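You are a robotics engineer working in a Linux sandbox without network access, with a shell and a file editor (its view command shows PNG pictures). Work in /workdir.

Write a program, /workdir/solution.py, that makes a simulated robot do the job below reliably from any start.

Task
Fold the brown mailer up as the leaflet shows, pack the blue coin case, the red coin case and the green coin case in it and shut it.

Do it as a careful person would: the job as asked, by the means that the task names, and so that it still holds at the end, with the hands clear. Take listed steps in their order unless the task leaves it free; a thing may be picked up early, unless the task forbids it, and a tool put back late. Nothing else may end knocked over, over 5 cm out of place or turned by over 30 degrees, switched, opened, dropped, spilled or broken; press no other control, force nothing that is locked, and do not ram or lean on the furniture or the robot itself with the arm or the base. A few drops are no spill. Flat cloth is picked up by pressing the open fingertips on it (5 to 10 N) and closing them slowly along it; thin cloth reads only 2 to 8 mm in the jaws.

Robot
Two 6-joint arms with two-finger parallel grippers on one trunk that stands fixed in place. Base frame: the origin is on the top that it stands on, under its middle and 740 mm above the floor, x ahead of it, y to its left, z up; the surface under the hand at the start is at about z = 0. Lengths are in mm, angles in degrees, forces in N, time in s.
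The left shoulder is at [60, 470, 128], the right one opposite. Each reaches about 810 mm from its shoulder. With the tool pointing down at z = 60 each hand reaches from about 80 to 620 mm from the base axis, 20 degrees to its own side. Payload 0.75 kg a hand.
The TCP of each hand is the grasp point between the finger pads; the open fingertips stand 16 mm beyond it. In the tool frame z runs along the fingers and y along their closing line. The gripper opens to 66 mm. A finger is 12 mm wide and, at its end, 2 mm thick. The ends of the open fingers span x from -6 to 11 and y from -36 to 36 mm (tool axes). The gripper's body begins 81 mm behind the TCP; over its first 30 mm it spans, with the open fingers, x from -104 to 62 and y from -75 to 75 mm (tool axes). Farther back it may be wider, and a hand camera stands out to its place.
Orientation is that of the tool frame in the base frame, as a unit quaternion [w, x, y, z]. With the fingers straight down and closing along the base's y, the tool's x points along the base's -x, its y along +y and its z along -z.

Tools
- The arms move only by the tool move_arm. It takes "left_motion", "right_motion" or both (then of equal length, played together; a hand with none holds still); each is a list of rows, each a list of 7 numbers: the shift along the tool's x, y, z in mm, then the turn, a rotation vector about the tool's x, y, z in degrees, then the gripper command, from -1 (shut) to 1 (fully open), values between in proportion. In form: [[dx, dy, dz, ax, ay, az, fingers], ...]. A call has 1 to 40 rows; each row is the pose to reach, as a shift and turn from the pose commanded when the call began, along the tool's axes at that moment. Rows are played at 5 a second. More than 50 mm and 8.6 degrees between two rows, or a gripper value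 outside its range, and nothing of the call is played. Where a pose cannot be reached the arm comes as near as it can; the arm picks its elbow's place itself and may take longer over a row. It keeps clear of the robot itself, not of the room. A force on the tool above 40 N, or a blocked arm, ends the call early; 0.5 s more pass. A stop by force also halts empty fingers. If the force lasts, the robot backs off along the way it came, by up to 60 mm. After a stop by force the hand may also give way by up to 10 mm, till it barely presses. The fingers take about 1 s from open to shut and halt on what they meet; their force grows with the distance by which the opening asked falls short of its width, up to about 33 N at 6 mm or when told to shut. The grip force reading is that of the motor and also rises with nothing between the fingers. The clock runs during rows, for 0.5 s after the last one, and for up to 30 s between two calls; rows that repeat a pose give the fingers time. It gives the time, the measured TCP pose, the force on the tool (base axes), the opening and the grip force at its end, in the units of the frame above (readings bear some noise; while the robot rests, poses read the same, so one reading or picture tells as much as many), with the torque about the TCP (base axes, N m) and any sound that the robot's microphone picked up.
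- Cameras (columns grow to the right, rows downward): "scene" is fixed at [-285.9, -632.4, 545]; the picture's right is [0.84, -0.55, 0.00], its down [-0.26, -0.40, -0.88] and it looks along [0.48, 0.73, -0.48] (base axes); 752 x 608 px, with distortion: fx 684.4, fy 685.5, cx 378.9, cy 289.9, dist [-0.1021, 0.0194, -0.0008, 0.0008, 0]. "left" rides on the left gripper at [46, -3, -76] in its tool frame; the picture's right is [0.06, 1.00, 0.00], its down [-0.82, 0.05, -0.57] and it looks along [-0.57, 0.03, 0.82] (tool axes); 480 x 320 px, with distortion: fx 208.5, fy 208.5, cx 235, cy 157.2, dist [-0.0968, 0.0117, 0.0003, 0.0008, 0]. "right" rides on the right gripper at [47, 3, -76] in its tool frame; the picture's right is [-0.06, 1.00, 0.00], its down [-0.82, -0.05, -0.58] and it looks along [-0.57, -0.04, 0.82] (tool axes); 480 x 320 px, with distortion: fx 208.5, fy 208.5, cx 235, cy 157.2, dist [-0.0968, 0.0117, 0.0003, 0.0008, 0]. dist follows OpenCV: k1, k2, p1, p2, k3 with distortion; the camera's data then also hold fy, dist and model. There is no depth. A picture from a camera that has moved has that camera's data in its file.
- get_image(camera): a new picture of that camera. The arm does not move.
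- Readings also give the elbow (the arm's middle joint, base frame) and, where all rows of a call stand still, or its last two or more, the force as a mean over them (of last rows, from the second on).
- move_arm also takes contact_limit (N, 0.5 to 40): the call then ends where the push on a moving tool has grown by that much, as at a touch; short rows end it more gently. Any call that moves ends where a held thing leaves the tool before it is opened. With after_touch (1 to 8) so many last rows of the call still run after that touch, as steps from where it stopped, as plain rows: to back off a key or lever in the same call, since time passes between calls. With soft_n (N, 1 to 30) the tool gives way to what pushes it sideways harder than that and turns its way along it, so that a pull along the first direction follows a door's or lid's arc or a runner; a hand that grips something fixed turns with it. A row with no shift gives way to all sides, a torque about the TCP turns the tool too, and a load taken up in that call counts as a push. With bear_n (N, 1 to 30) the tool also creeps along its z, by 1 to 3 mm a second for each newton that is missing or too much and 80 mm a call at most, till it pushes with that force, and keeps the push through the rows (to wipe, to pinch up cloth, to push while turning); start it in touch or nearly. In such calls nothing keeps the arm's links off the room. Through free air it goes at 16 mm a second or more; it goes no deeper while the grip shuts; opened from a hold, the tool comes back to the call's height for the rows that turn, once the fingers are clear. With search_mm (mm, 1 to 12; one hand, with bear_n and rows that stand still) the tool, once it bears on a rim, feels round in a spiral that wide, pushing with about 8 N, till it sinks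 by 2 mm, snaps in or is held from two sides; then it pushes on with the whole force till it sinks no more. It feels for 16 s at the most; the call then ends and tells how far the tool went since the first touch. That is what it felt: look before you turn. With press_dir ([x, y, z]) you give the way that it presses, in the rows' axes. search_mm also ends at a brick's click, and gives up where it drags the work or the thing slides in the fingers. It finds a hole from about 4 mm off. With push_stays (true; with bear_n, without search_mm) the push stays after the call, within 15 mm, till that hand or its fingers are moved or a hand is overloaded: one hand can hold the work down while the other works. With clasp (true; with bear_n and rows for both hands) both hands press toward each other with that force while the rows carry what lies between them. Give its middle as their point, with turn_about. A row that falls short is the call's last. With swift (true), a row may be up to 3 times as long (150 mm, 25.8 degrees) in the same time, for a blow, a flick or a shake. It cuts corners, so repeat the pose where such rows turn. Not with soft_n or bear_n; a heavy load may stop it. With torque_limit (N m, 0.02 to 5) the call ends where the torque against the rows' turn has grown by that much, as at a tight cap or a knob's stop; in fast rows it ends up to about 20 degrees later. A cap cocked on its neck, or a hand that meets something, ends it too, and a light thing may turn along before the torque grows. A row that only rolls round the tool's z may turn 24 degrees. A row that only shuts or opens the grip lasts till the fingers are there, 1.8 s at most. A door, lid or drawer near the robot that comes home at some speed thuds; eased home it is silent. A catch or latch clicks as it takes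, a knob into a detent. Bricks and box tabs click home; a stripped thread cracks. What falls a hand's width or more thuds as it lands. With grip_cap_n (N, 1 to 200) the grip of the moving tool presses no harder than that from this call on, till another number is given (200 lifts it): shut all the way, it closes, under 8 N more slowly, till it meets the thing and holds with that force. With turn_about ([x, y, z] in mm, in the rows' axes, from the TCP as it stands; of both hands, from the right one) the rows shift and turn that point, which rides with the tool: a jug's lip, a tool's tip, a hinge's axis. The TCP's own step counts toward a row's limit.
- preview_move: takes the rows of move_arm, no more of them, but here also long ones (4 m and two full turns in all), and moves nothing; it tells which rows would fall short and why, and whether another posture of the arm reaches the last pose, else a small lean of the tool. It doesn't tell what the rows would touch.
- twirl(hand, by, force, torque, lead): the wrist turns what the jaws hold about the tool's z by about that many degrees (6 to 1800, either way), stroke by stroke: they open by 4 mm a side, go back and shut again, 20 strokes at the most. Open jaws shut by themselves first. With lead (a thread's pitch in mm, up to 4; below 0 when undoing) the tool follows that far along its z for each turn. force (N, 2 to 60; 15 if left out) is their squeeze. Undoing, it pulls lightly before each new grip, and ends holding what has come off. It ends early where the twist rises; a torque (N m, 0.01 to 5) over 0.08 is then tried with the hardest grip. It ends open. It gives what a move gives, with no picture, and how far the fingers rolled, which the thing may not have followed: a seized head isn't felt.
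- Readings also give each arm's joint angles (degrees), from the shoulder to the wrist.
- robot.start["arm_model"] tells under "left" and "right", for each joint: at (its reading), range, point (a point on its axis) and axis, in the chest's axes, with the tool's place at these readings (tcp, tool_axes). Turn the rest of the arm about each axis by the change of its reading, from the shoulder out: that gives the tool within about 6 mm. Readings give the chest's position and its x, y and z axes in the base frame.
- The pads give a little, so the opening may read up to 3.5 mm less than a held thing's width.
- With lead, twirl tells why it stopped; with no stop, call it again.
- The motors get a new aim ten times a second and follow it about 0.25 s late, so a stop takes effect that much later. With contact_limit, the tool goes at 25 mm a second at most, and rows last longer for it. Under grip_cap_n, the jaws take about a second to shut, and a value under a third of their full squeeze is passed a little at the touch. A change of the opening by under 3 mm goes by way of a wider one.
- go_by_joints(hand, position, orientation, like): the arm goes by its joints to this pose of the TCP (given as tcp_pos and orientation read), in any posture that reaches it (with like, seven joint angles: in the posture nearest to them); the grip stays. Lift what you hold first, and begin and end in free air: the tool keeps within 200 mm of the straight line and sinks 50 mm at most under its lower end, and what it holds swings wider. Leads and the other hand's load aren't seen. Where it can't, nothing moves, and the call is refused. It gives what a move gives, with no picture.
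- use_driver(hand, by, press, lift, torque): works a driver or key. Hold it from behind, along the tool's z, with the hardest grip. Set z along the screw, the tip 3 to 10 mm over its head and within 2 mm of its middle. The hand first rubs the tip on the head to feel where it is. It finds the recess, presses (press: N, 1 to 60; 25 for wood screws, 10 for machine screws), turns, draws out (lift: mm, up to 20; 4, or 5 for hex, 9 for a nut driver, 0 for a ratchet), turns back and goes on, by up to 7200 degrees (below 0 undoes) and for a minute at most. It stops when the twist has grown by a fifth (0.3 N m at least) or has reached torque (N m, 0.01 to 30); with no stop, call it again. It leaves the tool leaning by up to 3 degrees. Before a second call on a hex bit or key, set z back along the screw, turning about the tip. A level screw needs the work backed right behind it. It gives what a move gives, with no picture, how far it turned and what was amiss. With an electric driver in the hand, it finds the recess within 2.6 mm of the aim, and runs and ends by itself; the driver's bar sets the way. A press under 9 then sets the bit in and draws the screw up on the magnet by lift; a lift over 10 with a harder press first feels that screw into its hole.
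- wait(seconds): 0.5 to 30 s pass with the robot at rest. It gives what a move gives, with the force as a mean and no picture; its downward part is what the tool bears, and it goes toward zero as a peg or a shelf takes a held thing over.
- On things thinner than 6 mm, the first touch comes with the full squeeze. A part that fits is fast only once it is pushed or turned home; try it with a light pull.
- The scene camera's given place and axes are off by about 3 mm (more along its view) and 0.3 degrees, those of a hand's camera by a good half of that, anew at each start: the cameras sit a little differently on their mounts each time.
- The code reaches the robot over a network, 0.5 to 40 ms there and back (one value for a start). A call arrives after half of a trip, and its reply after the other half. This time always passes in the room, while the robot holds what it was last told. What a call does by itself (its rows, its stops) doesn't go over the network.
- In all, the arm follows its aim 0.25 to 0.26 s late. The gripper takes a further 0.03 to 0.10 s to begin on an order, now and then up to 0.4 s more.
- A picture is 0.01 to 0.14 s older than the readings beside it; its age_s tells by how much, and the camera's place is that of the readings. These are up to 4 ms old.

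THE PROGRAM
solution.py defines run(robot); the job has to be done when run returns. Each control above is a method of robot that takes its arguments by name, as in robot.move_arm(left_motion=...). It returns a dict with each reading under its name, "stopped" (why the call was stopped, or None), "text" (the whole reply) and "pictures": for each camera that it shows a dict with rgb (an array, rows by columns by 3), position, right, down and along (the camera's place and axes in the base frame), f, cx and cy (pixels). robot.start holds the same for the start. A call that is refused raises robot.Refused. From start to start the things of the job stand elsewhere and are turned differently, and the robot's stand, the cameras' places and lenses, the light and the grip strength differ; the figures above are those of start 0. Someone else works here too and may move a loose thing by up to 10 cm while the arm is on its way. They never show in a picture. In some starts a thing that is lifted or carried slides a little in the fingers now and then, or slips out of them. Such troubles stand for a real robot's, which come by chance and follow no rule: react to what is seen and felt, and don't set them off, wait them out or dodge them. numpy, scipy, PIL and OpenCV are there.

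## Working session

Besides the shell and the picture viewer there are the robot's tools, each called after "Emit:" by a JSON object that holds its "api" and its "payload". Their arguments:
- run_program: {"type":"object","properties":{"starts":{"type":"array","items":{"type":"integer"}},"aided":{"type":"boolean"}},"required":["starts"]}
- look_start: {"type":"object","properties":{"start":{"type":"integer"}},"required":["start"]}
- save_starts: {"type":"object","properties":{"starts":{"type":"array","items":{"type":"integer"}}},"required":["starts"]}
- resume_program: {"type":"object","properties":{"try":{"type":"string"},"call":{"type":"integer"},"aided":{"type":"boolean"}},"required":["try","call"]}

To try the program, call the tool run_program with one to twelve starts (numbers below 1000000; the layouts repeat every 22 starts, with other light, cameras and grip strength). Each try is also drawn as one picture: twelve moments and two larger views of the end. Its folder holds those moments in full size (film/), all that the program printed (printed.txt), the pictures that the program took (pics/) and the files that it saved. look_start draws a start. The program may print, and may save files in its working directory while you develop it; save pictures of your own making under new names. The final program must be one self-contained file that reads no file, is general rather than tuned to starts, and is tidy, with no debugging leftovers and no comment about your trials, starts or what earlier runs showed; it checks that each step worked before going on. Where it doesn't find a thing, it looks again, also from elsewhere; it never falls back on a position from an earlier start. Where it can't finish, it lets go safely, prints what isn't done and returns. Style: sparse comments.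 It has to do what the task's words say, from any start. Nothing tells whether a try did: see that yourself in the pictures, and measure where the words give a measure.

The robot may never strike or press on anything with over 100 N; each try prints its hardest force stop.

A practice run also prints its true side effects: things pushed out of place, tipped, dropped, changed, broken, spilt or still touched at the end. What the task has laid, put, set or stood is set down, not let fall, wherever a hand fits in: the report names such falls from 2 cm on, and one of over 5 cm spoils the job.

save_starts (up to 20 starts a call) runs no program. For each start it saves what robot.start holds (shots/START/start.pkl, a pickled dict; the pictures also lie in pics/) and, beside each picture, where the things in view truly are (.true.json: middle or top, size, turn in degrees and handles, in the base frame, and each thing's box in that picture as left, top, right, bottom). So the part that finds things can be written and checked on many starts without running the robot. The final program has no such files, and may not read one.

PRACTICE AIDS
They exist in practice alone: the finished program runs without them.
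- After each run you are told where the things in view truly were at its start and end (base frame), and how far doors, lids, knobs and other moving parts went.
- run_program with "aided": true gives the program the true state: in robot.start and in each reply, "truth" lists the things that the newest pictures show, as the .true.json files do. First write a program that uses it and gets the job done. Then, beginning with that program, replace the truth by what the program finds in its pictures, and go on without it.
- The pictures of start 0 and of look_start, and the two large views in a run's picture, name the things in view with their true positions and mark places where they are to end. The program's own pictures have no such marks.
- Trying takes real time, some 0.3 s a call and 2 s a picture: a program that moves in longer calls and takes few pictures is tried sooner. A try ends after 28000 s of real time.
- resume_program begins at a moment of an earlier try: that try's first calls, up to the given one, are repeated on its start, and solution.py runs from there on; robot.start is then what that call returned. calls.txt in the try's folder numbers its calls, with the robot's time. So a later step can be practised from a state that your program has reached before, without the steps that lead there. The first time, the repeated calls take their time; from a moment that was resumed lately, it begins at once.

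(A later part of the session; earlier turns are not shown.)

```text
truly, at the end (base frame, mm): brown mailer back wall middle [253.0, 109.0, 31.0], turned to 86.5 degrees (shut 90.0, open 0.0); brown mailer lid middle [203.0, 125.0, 60.0], turned to 92.8 degrees (shut 90.0, open 0.0); brown mailer right back ear middle [201.0, 31.0, 31.0], turned to 89.5 degrees (shut 90.0, open 0.0); brown mailer right lid wing middle [177.0, 49.0, 39.0], turned to 95.4 degrees (shut 90.0, open 0.0); brown mailer left wall top middle [226.0, 212.0, 60.0], turned to 80.5 degrees (shut 90.0, open 0.0); brown mailer right wall top middle [170.0, 41.0, 60.0], turned to 80.1 degrees (shut 90.0, open 0.0); brown mailer right inner wall middle [171.0, 44.0, 32.0], turned to 99.1 degrees (shut 90.0, open 0.0); brown mailer right outer wall middle [169.0, 37.0, 31.0], turned to 89.6 degrees (shut 90.0, open 0.0); brown mailer left lid wing middle [227.0, 200.0, 39.0], turned to 98.4 degrees (shut 90.0, open 0.0); brown mailer left outer wall middle [227.0, 215.0, 31.0], turned to 89.6 degrees (shut 90.0, open 0.0); brown mailer left inner wall middle [225.0, 209.0, 32.0], turned to 98.7 degrees (shut 90.0, open 0.0); red cloth middle [432.0, 130.0, 10.0], its own corners [[387.0, 323.0, 1.0], [374.0, -63.0, 1.0], [503.0, -63.0, 1.0], [478.0, 325.0, 2.0]], 41% lying open; brown mailer tuck flap middle [150.0, 142.0, 35.0], turned to 85.8 degrees (shut 90.0, open 0.0); brown mailer front wall middle [144.0, 144.0, 30.0], turned to 86.5 degrees (shut 90.0, open 0.0); white push cap middle [350.0, 412.0, 7.0], turned 90.0 degrees; full nickel tube middle [415.0, 412.0, 42.0], turned 90.0 degrees
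truly, parts that move: brown mailer tuck flap turns from 90 (shut) to 0 (open) degrees: -0 at the start, -0 to 112.9 on the way, 85.8 at the end; brown mailer right lid wing turns from 90 (shut) to 0 (open) degrees: 0 at the start, 0 to 166.3 on the way, 95.4 at the end; brown mailer lid turns from 90 (shut) to 0 (open) degrees: -0 at the start, -0 to 92.8 on the way, 92.8 at the end; brown mailer right back ear turns from 90 (shut) to 0 (open) degrees: 0 at the start, -28 to 153.3 on the way, 89.5 at the end; brown mailer left lid wing turns from 90 (shut) to 0 (open) degrees: 0 at the start, 0 to 172 on the way, 98.4 at the end; brown mailer back wall turns from 90 (shut) to 0 (open) degrees: -0 at the start, -0 to 148.1 on the way, 86.5 at the end; brown mailer left outer wall turns from 90 (shut) to 0 (open) degrees: -0 at the start, -0 to 90.5 on the way, 89.6 at the end; brown mailer left wall top turns from 90 (shut) to 0 (open) degrees: 0 at the start, -0.3 to 95.7 on the way, 80.5 at the end

start 148: the program ran to its end; ended at 652 s after 449 calls; force stops 1, the hardest at 40 N; side effects: none; picture: runs/077_start148/film.png
truly, at the start (base frame, mm): brown mailer middle [129.0, 183.0, 2.0], turned -99.0 degrees; blue coin case middle [196.0, -314.0, 12.0], turned 24.0 degrees; brown mailer inside top [133.0, 182.0, 3.0], turned -99.0 degrees; red coin case middle [166.0, -235.0, 12.0], turned 16.0 degrees; green coin case middle [135.0, -155.0, 12.0], turned 27.0 degrees; brown mailer right lid wing middle [280.0, 55.0, 2.0], turned to -0.0 degrees (shut 90.0, open 0.0); brown mailer tuck flap middle [373.0, 146.0, 3.0], turned to 0.1 degrees (shut 90.0, open 0.0); red cloth middle [431.0, 130.0, 10.0], its own corners [[387.0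, 323.0, 1.0], [374.0, -62.0, 1.0], [503.0, -63.0, 1.0], [478.0, 325.0, 2.0]], 41% lying open; brown mailer lid middle [295.0, 158.0, 2.0], turned to 0.4 degrees (shut 90.0, open 0.0); brown mailer right back ear middle [194.0, 57.0, 2.0], turned to -0.0 degrees (shut 90.0, open 0.0); brown mailer back wall middle [213.0, 170.0, 2.0], turned to 0.2 degrees (shut 90.0, open 0.0); brown tray middle [460.0, -230.0, 15.0], turned -90.0 degrees; brown mailer left lid wing middle [311.0, 260.0, 2.0], turned to -0.0 degrees (shut 90.0, open 0.0); leaflet middle [619.0, 125.0, 133.0], turned -93.0 degrees; grey goods tray middle [166.0, -235.0, 6.0], turned 21.0 degrees; brown mailer left back ear middle [229.0, 283.0, 2.0], turned to -0.0 degrees (shut 90.0, open 0.0)
truly, at the end (base frame, mm): brown mailer left wall top middle [224.0, 209.0, 60.0], turned to 80.4 degrees (shut 90.0, open 0.0); brown mailer left lid wing middle [225.0, 198.0, 37.0], turned to 96.9 degrees (shut 90.0, open 0.0); brown mailer left outer wall middle [225.0, 213.0, 31.0], turned to 89.6 degrees (shut 90.0, open 0.0); brown mailer left inner wall middle [222.0, 206.0, 32.0], turned to 98.8 degrees (shut 90.0, open 0.0); brown mailer lid middle [202.0, 122.0, 58.0], turned to 95.0 degrees (shut 90.0, open 0.0); brown mailer right wall top middle [171.0, 37.0, 60.0], turned to 80.3 degrees (shut 90.0, open 0.0); brown mailer tuck flap middle [149.0, 138.0, 32.0], turned to 83.9 degrees (shut 90.0, open 0.0); brown mailer front wall middle [143.0, 140.0, 30.0], turned to 87.1 degrees (shut 90.0, open 0.0); brown mailer right outer wall middle [170.0, 34.0, 31.0], turned to 89.6 degrees (shut 90.0, open 0.0); brown mailer right lid wing middle [179.0, 46.0, 37.0], turned to 97.4 degrees (shut 90.0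, open 0.0); brown mailer right inner wall middle [172.0, 41.0, 32.0], turned to 98.9 degrees (shut 90.0, open 0.0); brown mailer back wall middle [252.0, 106.0, 31.0], turned to 86.2 degrees (shut 90.0, open 0.0); grey goods tray middle [166.0, -235.0, 6.0], turned 21.0 degrees; full nickel tube middle [415.0, 413.0, 42.0], turned 90.0 degrees; red cloth middle [426.0, 131.0, 9.0], its own corners [[365.0, 309.0, 1.0], [350.0, -39.0, 1.0], [502.0, -63.0, 1.0], [475.0, 323.0, 2.0]], 43% lying open; brown tray middle [460.0, -230.0, 15.0], turned -90.0 degrees
truly, parts that move: brown mailer right lid wing turns from 90 (shut) to 0 (open) degrees: -0 at the start, -0 to 172 on the way, 97.4 at the end; brown mailer tuck flap turns from 90 (shut) to 0 (open) degrees: 0.1 at the start, -1.7 to 108.4 on the way, 83.9 at the end; brown mailer lid turns from 90 (shut) to 0 (open) degrees: 0.4 at the start, 0 to 95 on the way, 95 at the end; brown mailer right back ear turns from 90 (shut) to 0 (open) degrees: -0 at the start, -28.9 to 158.4 on the way, 89.5 at the end; brown mailer back wall turns from 90 (shut) to 0 (open) degrees: 0.2 at the start, -0 to 148.5 on the way, 86.2 at the end; brown mailer left lid wing turns from 90 (shut) to 0 (open) degrees: -0 at the start, -0 to 169 on the way, 96.9 at the end; brown mailer left back ear turns from 90 (shut) to 0 (open) degrees: -0 at the start, -12.1 to 166.7 on the way, 89.6 at the end; brown mailer front wall turns from 90 (shut) to 0 (open) degrees: -0 at the start, -0 to 143.5 on the way, 87.1 at the end
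Letting go: stopped in row 2 (right hand): the force on the tool passed its limit at 40 N (the readings are from after the stop); the commanded pose is now the measured one.
Letting go: injected at lowered.

start 149: the program ran to its end; ended at 588 s after 412 calls; force stops 0; side effects: none; picture: runs/077_start149/film.png
truly, at the start (base frame, mm): brown mailer middle [136.0, 144.0, 2.0], turned -104.0 degrees; blue coin case middle [247.0, -248.0, 12.0], turned 97.0 degrees; brown mailer inside top [140.0, 143.0, 3.0], turned -104.0 degrees; red coin case middle [162.0, -253.0, 12.0], turned 89.0 degrees; green coin case middle [78.0, -258.0, 12.0], turned 100.0 degrees; brown mailer right lid wing middle [276.0, 4.0, 2.0], turned to -0.0 degrees (shut 90.0, open 0.0); brown mailer right back ear middle [190.0, 13.0, 2.0], turned to -0.0 degrees (shut 90.0, open 0.0); brown mailer lid middle [299.0, 105.0, 2.0], turned to 0.4 degrees (shut 90.0, open 0.0); brown mailer tuck flap middle [376.0, 86.0, 3.0], turned to 0.1 degrees (shut 90.0, open 0.0); brown mailer back wall middle [219.0, 124.0, 2.0], turned to 0.2 degrees (shut 90.0, open 0.0); red cloth middle [432.0, 80.0, 10.0], its own corners [[387.0, 273.0, 1.0], [374.0, -112.0, 1.0], [503.0, -113.0, 1.0], [478.0, 275.0, 2.0]], 41% lying open; brown mailer right outer wall middle [108.0, 25.0, 2.0], turned to 0.0 degrees (shut 90.0, open 0.0); brown mailer right wall top middle [100.0, -7.0, 2.0], turned to -0.0 degrees (shut 90.0, open 0.0); brown mailer right inner wall middle [93.0, -37.0, 2.0], turned to -0.0 degrees (shut 90.0, open 0.0); brown mailer left lid wing middle [324.0, 205.0, 2.0], turned to -0.0 degrees (shut 90.0, open 0.0); brown tray middle [460.0, -280.0, 15.0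], turned -90.0 degrees
truly, at the end (base frame, mm): brown mailer middle [200.0, 122.0, 2.0], turned -108.0 degrees; brown mailer back wall middle [255.0, 104.0, 31.0], turned to 85.8 degrees (shut 90.0, open 0.0); brown mailer lid middle [206.0, 120.0, 59.0], turned to 94.7 degrees (shut 90.0, open 0.0); brown mailer right back ear middle [203.0, 26.0, 31.0], turned to 89.5 degrees (shut 90.0, open 0.0); brown mailer left wall top middle [228.0, 208.0, 60.0], turned to 80.8 degrees (shut 90.0, open 0.0); brown mailer right lid wing middle [180.0, 45.0, 38.0], turned to 97.9 degrees (shut 90.0, open 0.0); brown mailer right wall top middle [172.0, 36.0, 60.0], turned to 79.4 degrees (shut 90.0, open 0.0); brown mailer right inner wall middle [173.0, 40.0, 32.0], turned to 99.7 degrees (shut 90.0, open 0.0); brown mailer right outer wall middle [171.0, 33.0, 31.0], turned to 89.6 degrees (shut 90.0, open 0.0); brown mailer left lid wing middle [230.0, 195.0, 38.0], turned to 97.8 degrees (shut 90.0, open 0.0); brown mailer left outer wall middle [229.0, 211.0, 31.0], turned to 89.6 degrees (shut 90.0, open 0.0); brown mailer left inner wall middle [227.0, 204.0, 32.0], turned to 98.4 degrees (shut 90.0, open 0.0); red cloth middle [453.0, 78.0, 9.0], its own corners [[366.0, 249.0, 1.0], [376.0, -100.0, 1.0], [500.0, -113.0, 1.0], [491.0, 273.0, 2.0]], 44% lying open; brown mailer right front ear middle [141.0, 47.0, 31.0], turned to 89.5 degrees (shut 90.0, open 0.0); brown mailer tuck flap middle [152.0, 138.0, 33.0], turned to 84.0 degrees (shut 90.0, open 0.0); brown mailer front wall middle [146.0, 140.0, 30.0], turned to 86.7 degrees (shut 90.0, open 0.0)
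truly, parts that move: brown mailer right lid wing turns from 90 (shut) to 0 (open) degrees: -0 at the start, -1.7 to 169.2 on the way, 97.9 at the end; brown mailer right back ear turns from 90 (shut) to 0 (open) degrees: -0 at the start, -27.9 to 146.8 on the way, 89.5 at the end; brown mailer lid turns from 90 (shut) to 0 (open) degrees: 0.4 at the start, -0.1 to 94.8 on the way, 94.7 at the end; brown mailer tuck flap turns from 90 (shut) to 0 (open) degrees: 0.1 at the start, -0.2 to 109.1 on the way, 84 at the end; brown mailer back wall turns from 90 (shut) to 0 (open) degrees: 0.2 at the start, 0 to 148.3 on the way, 85.8 at the end; brown mailer right outer wall turns from 90 (shut) to 0 (open) degrees: 0 at the start, -0.1 to 90.5 on the way, 89.6 at the end; brown mailer right wall top turns from 90 (shut) to 0 (open) degrees: -0 at the start, -0 to 90.8 on the way, 79.4 at the end; brown mailer right inner wall turns from 90 (shut) to 0 (open) degrees: -0 at the start, -0 to 112.5 on the way, 99.7 at the end

start 150: the program ran to its end; ended at 750 s after 508 calls; force stops 0; side effects: none; picture: runs/077_start150/film.png
truly, at the start (base frame, mm): brown mailer middle [63.0, 230.0, 2.0], turned -103.0 degrees; blue coin case middle [149.0, -64.0, 12.0], turned -153.0 degrees; brown mailer inside top [67.0, 229.0, 3.0], turned -103.0 degrees; red coin case middle [184.0, -141.0, 12.0], turned -161.0 degrees; green coin case middle [218.0, -219.0, 12.0], turned -150.0 degrees; full nickel tube middle [415.0, 513.0, 42.0], turned 90.0 degrees; brown mailer right lid wing middle [203.0, 91.0, 2.0], turned to 0.0 degrees (shut 90.0, open 0.0); grey goods tray middle [184.0, -141.0, 6.0], turned -156.0 degrees; red cloth middle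 [432.0, 230.0, 10.0], its own corners [[387.0, 423.0, 1.0], [374.0, 38.0, 1.0], [503.0, 37.0, 1.0], [478.0, 425.0, 2.0]], 41% lying open; white push cap middle [350.0, 513.0, 7.0], turned 90.0 degrees; full nickel tube middle [415.0, 575.0, 42.0], turned 90.0 degrees; brown mailer tuck flap middle [303.0, 174.0, 2.0], turned to -0.0 degrees (shut 90.0, open 0.0); leaflet middle [622.0, 242.0, 133.0], turned -93.0 degrees; brown mailer left lid wing middle [250.0, 292.0, 2.0], turned to 0.0 degrees (shut 90.0, open 0.0); brown tray middle [460.0, -130.0, 15.0], turned -90.0 degrees; brown mailer lid middle [226.0, 192.0, 2.0], turned to -0.0 degrees (shut 90.0, open 0.0)
truly, at the end (base frame, mm): brown mailer middle [173.0, 129.0, 2.0], turned -115.0 degrees; blue coin case middle [198.0, 157.0, 11.0], turned 154.0 degrees; brown mailer inside top [177.0, 127.0, 3.0], turned -115.0 degrees; red coin case middle [182.0, 94.0, 11.0], turned 154.0 degrees; green coin case middle [202.0, 120.0, 27.0], turned -116.0 degrees; grey goods tray middle [181.0, -179.0, 6.0], turned -157.0 degrees; brown mailer right lid wing middle [148.0, 52.0, 96.0], turned to 95.2 degrees (shut 90.0, open 0.0); brown mailer right wall top middle [135.0, 47.0, 60.0], turned to 80.1 degrees (shut 90.0, open 0.0); brown mailer tuck flap middle [157.0, 136.0, 135.0], turned to 103.5 degrees (shut 90.0, open 0.0); brown mailer right outer wall middle [134.0, 44.0, 31.0], turned to 89.6 degrees (shut 90.0, open 0.0); brown mailer right inner wall middle [137.0, 50.0, 32.0], turned to 99.1 degrees (shut 90.0, open 0.0); brown mailer lid middle [198.0, 117.0, 106.0], turned to 29.6 degrees (shut 90.0, open 0.0); brown mailer left lid wing middle [215.0, 197.0, 96.0], turned to 96.0 degrees (shut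 90.0, open 0.0); brown mailer right front ear middle [106.0, 61.0, 31.0], turned to 89.5 degrees (shut 90.0, open 0.0); brown mailer back wall middle [223.0, 105.0, 31.0], turned to 90.7 degrees (shut 90.0, open 0.0); brown mailer front wall middle [121.0, 153.0, 30.0], turned to 86.7 degrees (shut 90.0, open 0.0)
truly, parts that move: brown mailer right lid wing turns from 90 (shut) to 0 (open) degrees: 0 at the start, -0.7 to 165.1 on the way, 95.2 at the end; brown mailer tuck flap turns from 90 (shut) to 0 (open) degrees: -0 at the start, -0 to 172 on the way, 103.5 at the end; brown mailer left lid wing turns from 90 (shut) to 0 (open) degrees: 0 at the start, 0 to 172 on the way, 96 at the end; brown mailer lid turns from 90 (shut) to 0 (open) degrees: -0 at the start, -2.3 to 66.2 on the way, 29.6 at the end; brown mailer back wall turns from 90 (shut) to 0 (open) degrees: -0 at the start, -0 to 148 on the way, 90.7 at the end; brown mailer front wall turns from 90 (shut) to 0 (open) degrees: 0 at the start, 0 to 141.2 on the way, 86.7 at the end; brown mailer left outer wall turns from 90 (shut) to 0 (open) degrees: -0 at the start, -0 to 90.5 on the way, 89.6 at the end; brown mailer left back ear turns from 90 (shut) to 0 (open) degrees: 0 at the start, -11.6 to 160.8 on the way, 89.5 at the end
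Letting go: the tuck has met the front wall.
Letting go: the tuck does not go in.
Letting go: the mailer has shifted.
Letting go: the crease is not folded far enough.
GAVE UP shutting_the_lid

start 151: the program ran to its end; ended at 746 s after 479 calls; force stops 0; side effects: none; picture: runs/077_start151/film.png
truly, at the start (base frame, mm): brown mailer middle [86.0, 197.0, 2.0], turned -86.0 degrees; blue coin case middle [205.0, -269.0, 12.0], turned 69.0 degrees; brown mailer inside top [90.0, 197.0, 3.0], turned -86.0 degrees; red coin case middle [127.0, -235.0, 12.0], turned 61.0 degrees; green coin case middle [50.0, -200.0, 12.0], turned 72.0 degrees; red cloth middle [432.0, 130.0, 10.0], its own corners [[387.0, 323.0, 1.0], [374.0, -62.0, 1.0], [503.0, -63.0, 1.0], [478.0, 325.0, 2.0]], 41% lying open; brown tray middle [460.0, -230.0, 15.0], turned -90.0 degrees; brown mailer right lid wing middle [261.0, 106.0, 2.0], turned to 0.0 degrees (shut 90.0, open 0.0); brown mailer tuck flap middle [332.0, 214.0, 2.0], turned to -0.0 degrees (shut 90.0, open 0.0); brown mailer lid middle [253.0, 209.0, 2.0], turned to -0.0 degrees (shut 90.0, open 0.0); brown mailer right back ear middle [177.0, 89.0, 2.0], turned to 0.0 degrees (shut 90.0, open 0.0); leaflet middle [615.0, 163.0, 133.0], turned -92.0 degrees; brown mailer back wall middle [170.0, 203.0, 2.0], turned to -0.0 degrees (shut 90.0, open 0.0); grey goods tray middle [127.0, -235.0, 6.0], turned 66.0 degrees; ring light middle [465.0, -480.0, 126.0], turned -90.0 degrees; brown mailer left lid wing middle [246.0, 312.0, 2.0], turned to 0.0 degrees (shut 90.0, open 0.0)
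truly, at the end (base frame, mm): brown mailer middle [211.0, 125.0, 2.0], turned -109.0 degrees; brown mailer back wall middle [263.0, 106.0, 31.0], turned to 89.2 degrees (shut 90.0, open 0.0); brown mailer lid middle [213.0, 124.0, 59.0], turned to 91.7 degrees (shut 90.0, open 0.0); brown mailer left wall top middle [240.0, 210.0, 60.0], turned to 78.9 degrees (shut 90.0, open 0.0); brown mailer right wall top middle [181.0, 40.0, 60.0], turned to 77.3 degrees (shut 90.0, open 0.0); brown mailer right lid wing middle [186.0, 49.0, 38.0], turned to 95.8 degrees (shut 90.0, open 0.0); brown mailer right inner wall middle [182.0, 43.0, 33.0], turned to 101.8 degrees (shut 90.0, open 0.0); brown mailer right outer wall middle [180.0, 36.0, 31.0], turned to 89.6 degrees (shut 90.0, open 0.0); brown mailer left lid wing middle [239.0, 199.0, 38.0], turned to 97.2 degrees (shut 90.0, open 0.0); brown mailer left outer wall middle [241.0, 213.0, 31.0], turned to 89.6 degrees (shut 90.0, open 0.0); brown mailer left inner wall middle [239.0, 206.0, 32.0], turned to 100.3 degrees (shut 90.0, open 0.0); red cloth middle [432.0, 130.0, 10.0], its own corners [[387.0, 323.0, 1.0], [374.0, -62.0, 1.0], [503.0, -63.0, 1.0], [478.0, 325.0, 2.0]], 41% lying open; brown mailer tuck flap middle [161.0, 142.0, 32.0], turned to 87.5 degrees (shut 90.0, open 0.0); brown mailer front wall middle [157.0, 143.0, 30.0], turned to 87.2 degrees (shut 90.0, open 0.0); white push cap middle [350.0, 413.0, 7.0], turned 90.0 degrees; full nickel tube middle [415.0, 413.0, 42.0], turned 90.0 degrees
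truly, parts that move: brown mailer right lid wing turns from 90 (shut) to 0 (open) degrees: 0 at the start, -0.2 to 166.2 on the way, 95.8 at the end; brown mailer tuck flap turns from 90 (shut) to 0 (open) degrees: -0 at the start, -0 to 115.9 on the way, 87.5 at the end; brown mailer lid turns from 90 (shut) to 0 (open) degrees: -0 at the start, -0.1 to 91.7 on the way, 91.7 at the end; brown mailer right back ear turns from 90 (shut) to 0 (open) degrees: 0 at the start, -27.8 to 155.2 on the way, 89.5 at the end; brown mailer back wall turns from 90 (shut) to 0 (open) degrees: -0 at the start, -0 to 148.1 on the way, 89.2 at the end; brown mailer left lid wing turns from 90 (shut) to 0 (open) degrees: 0 at the start, -0.6 to 168.8 on the way, 97.2 at the end; brown mailer left outer wall turns from 90 (shut) to 0 (open) degrees: -0 at the start, -0 to 90.6 on the way, 89.6 at the end; brown mailer left back ear turns from 90 (shut) to 0 (open) degrees: 0 at the start, -11.3 to 161.7 on the way, 89.5 at the end
Letting go: injected at entered.
Letting go: the mailer has shifted.
Letting go: the mailer has shifted.

start 152: the program ran to its end; ended at 793 s after 534 calls; force stops 0; side effects: none; picture: runs/077_start152/film.png
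truly, at the start (base frame, mm): brown mailer middle [69.0, 282.0, 2.0], turned -85.0 degrees; blue coin case middle [216.0, 29.0, 12.0], turned -175.0 degrees; brown mailer inside top [73.0, 282.0, 3.0], turned -85.0 degrees; red coin case middle [219.0, -56.0, 12.0], turned 177.0 degrees; green coin case middle [222.0, -141.0, 12.0], turned -172.0 degrees; grey goods tray middle [219.0, -56.0, 6.0], turned -178.0 degrees; brown mailer right lid wing middle [246.0, 195.0, 2.0], turned to 0.0 degrees (shut 90.0, open 0.0); brown mailer right back ear middle [163.0, 176.0, 2.0], turned to 0.0 degrees (shut 90.0, open 0.0); brown tray middle [460.0, -130.0, 15.0], turned -90.0 degrees; brown mailer right inner wall middle [86.0, 96.0, 2.0], turned to 0.0 degrees (shut 90.0, open 0.0); brown mailer tuck flap middle [315.0, 305.0, 2.0], turned to -0.0 degrees (shut 90.0, open 0.0); brown mailer right wall top middle [84.0, 128.0, 2.0], turned to 0.0 degrees (shut 90.0, open 0.0); full nickel tube middle [415.0, 513.0, 42.0], turned 90.0 degrees; brown mailer lid middle [236.0, 297.0, 2.0], turned to -0.0 degrees (shut 90.0, open 0.0); brown mailer left lid wing middle [227.0, 400.0, 2.0], turned to 0.0 degrees (shut 90.0, open 0.0); red cloth middle [432.0, 230.0, 10.0], its own corners [[387.0, 423.0, 1.0], [374.0, 38.0, 1.0], [503.0, 37.0, 1.0], [478.0, 425.0, 2.0]], 41% lying open
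truly, at the end (base frame, mm): brown mailer middle [233.0, 207.0, 2.0], turned -112.0 degrees; brown mailer inside top [237.0, 205.0, 3.0], turned -112.0 degrees; grey goods tray middle [222.0, -67.0, 6.0], turned 178.0 degrees; brown mailer right wall top middle [200.0, 123.0, 60.0], turned to 77.5 degrees (shut 90.0, open 0.0); brown tray middle [460.0, -130.0, 15.0], turned -90.0 degrees; brown mailer right outer wall middle [198.0, 120.0, 31.0], turned to 89.6 degrees (shut 90.0, open 0.0); brown mailer right inner wall middle [201.0, 126.0, 33.0], turned to 101.6 degrees (shut 90.0, open 0.0); brown mailer right lid wing middle [204.0, 133.0, 38.0], turned to 96.7 degrees (shut 90.0, open 0.0); brown mailer tuck flap middle [184.0, 226.0, 33.0], turned to 89.4 degrees (shut 90.0, open 0.0); brown mailer front wall middle [181.0, 228.0, 30.0], turned to 87.7 degrees (shut 90.0, open 0.0); brown mailer lid middle [234.0, 206.0, 59.0], turned to 89.9 degrees (shut 90.0, open 0.0); brown mailer back wall middle [284.0, 186.0, 31.0], turned to 90.4 degrees (shut 90.0, open 0.0); brown mailer left wall top middle [267.0, 290.0, 60.0], turned to 79.1 degrees (shut 90.0, open 0.0); brown mailer left lid wing middle [263.0, 281.0, 38.0], turned to 96.0 degrees (shut 90.0, open 0.0); brown mailer left inner wall middle [265.0, 287.0, 32.0], turned to 100.0 degrees (shut 90.0, open 0.0); brown mailer left outer wall middle [268.0, 293.0, 31.0], turned to 89.6 degrees (shut 90.0, open 0.0)
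truly, parts that move: brown mailer right lid wing turns from 90 (shut) to 0 (open) degrees: 0 at the start, -0.2 to 168.5 on the way, 96.7 at the end; brown mailer right back ear turns from 90 (shut) to 0 (open) degrees: 0 at the start, -27.8 to 154.7 on the way, 89.5 at the end; brown mailer right inner wall turns from 90 (shut) to 0 (open) degrees: 0 at the start, 0 to 118.8 on the way, 101.6 at the end; brown mailer tuck flap turns from 90 (shut) to 0 (open) degrees: -0 at the start, -0 to 124.2 on the way, 89.4 at the end; brown mailer right wall top turns from 90 (shut) to 0 (open) degrees: 0 at the start, 0 to 89.7 on the way, 77.5 at the end; brown mailer lid turns from 90 (shut) to 0 (open) degrees: -0 at the start, -0 to 90 on the way, 89.9 at the end; brown mailer left lid wing turns from 90 (shut) to 0 (open) degrees: 0 at the start, -0.6 to 172 on the way, 96 at the end; brown mailer right outer wall turns from 90 (shut) to 0 (open) degrees: -0 at the start, -0.2 to 90.6 on the way, 89.6 at the end
Letting go: the tuck has met the front wall.
Letting go: the mailer has shifted.
Letting go: the crease is not folded far enough.

start 153: the program ran to its end; ended at 549 s after 381 calls; force stops 0; side effects: none; picture: runs/077_start153/film.png
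truly, at the start (base frame, mm): brown mailer middle [95.0, 196.0, 2.0], turned -107.0 degrees; blue coin case middle [52.0, -250.0, 12.0], turned -61.0 degrees; brown mailer inside top [98.0, 195.0, 3.0], turned -107.0 degrees; red coin case middle [129.0, -213.0, 12.0], turned -69.0 degrees; green coin case middle [205.0, -177.0, 12.0], turned -58.0 degrees; brown mailer tuck flap middle [330.0, 123.0, 2.0], turned to -0.0 degrees (shut 90.0, open 0.0); brown tray middle [460.0, -230.0, 15.0], turned -90.0 degrees; red cloth middle [432.0, 130.0, 10.0], its own corners [[387.0, 323.0, 1.0], [374.0, -63.0, 1.0], [503.0, -63.0, 1.0], [478.0, 325.0, 2.0]], 41% lying open; brown mailer lid middle [254.0, 146.0, 2.0], turned to -0.0 degrees (shut 90.0, open 0.0); brown mailer right lid wing middle [224.0, 48.0, 2.0], turned to 0.0 degrees (shut 90.0, open 0.0); brown mailer left lid wing middle [286.0, 245.0, 2.0], turned to 0.0 degrees (shut 90.0, open 0.0); grey goods tray middle [129.0, -213.0, 6.0], turned -64.0 degrees; brown mailer back wall middle [175.0, 171.0, 2.0], turned to -0.0 degrees (shut 90.0, open 0.0); brown mailer right back ear middle [140.0, 62.0, 2.0], turned to 0.0 degrees (shut 90.0, open 0.0); brown mailer left back ear middle [208.0, 281.0, 2.0], turned to 0.0 degrees (shut 90.0, open 0.0); leaflet middle [622.0, 119.0, 133.0], turned -95.0 degrees
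truly, at the end (base frame, mm): brown mailer back wall middle [264.0, 107.0, 31.0], turned to 85.7 degrees (shut 90.0, open 0.0); brown mailer lid middle [214.0, 123.0, 59.0], turned to 95.1 degrees (shut 90.0, open 0.0); brown mailer right back ear middle [212.0, 29.0, 31.0], turned to 89.5 degrees (shut 90.0, open 0.0); brown mailer right lid wing middle [189.0, 47.0, 37.0], turned to 95.3 degrees (shut 90.0, open 0.0); brown mailer left wall top middle [237.0, 210.0, 60.0], turned to 81.2 degrees (shut 90.0, open 0.0); brown mailer right wall top middle [181.0, 39.0, 60.0], turned to 81.5 degrees (shut 90.0, open 0.0); brown mailer right inner wall middle [182.0, 43.0, 32.0], turned to 97.7 degrees (shut 90.0, open 0.0); brown mailer right outer wall middle [180.0, 36.0, 31.0], turned to 89.5 degrees (shut 90.0, open 0.0); red cloth middle [432.0, 130.0, 10.0], its own corners [[387.0, 323.0, 1.0], [374.0, -63.0, 1.0], [503.0, -63.0, 1.0], [478.0, 325.0, 2.0]], 41% lying open; brown mailer left lid wing middle [239.0, 199.0, 37.0], turned to 95.6 degrees (shut 90.0, open 0.0); brown mailer left outer wall middle [238.0, 214.0, 31.0], turned to 89.5 degrees (shut 90.0, open 0.0); brown mailer left inner wall middle [236.0, 207.0, 32.0], turned to 98.0 degrees (shut 90.0, open 0.0); brown mailer right front ear middle [150.0, 49.0, 30.0], turned to 89.5 degrees (shut 90.0, open 0.0); brown mailer tuck flap middle [161.0, 140.0, 32.0], turned to 83.6 degrees (shut 90.0, open 0.0); brown mailer front wall middle [155.0, 143.0, 30.0], turned to 87.0 degrees (shut 90.0, open 0.0); white push cap middle [350.0, 412.0, 7.0], turned 90.0 degrees
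truly, parts that move: brown mailer tuck flap turns from 90 (shut) to 0 (open) degrees: -0 at the start, -0 to 107.2 on the way, 83.6 at the end; brown mailer lid turns from 90 (shut) to 0 (open) degrees: -0 at the start, -0.1 to 95.1 on the way, 95.1 at the end; brown mailer right lid wing turns from 90 (shut) to 0 (open) degrees: 0 at the start, -0.1 to 172 on the way, 95.3 at the end; brown mailer left lid wing turns from 90 (shut) to 0 (open) degrees: 0 at the start, 0 to 172 on the way, 95.6 at the end; brown mailer back wall turns from 90 (shut) to 0 (open) degrees: -0 at the start, -0 to 148.4 on the way, 85.7 at the end; brown mailer right back ear turns from 90 (shut) to 0 (open) degrees: 0 at the start, -28.6 to 152.3 on the way, 89.5 at the end; brown mailer left back ear turns from 90 (shut) to 0 (open) degrees: 0 at the start, -12.1 to 160.6 on the way, 89.5 at the end; brown mailer front wall turns from 90 (shut) to 0 (open) degrees: 0 at the start, 0 to 144 on the way, 87 at the end
```

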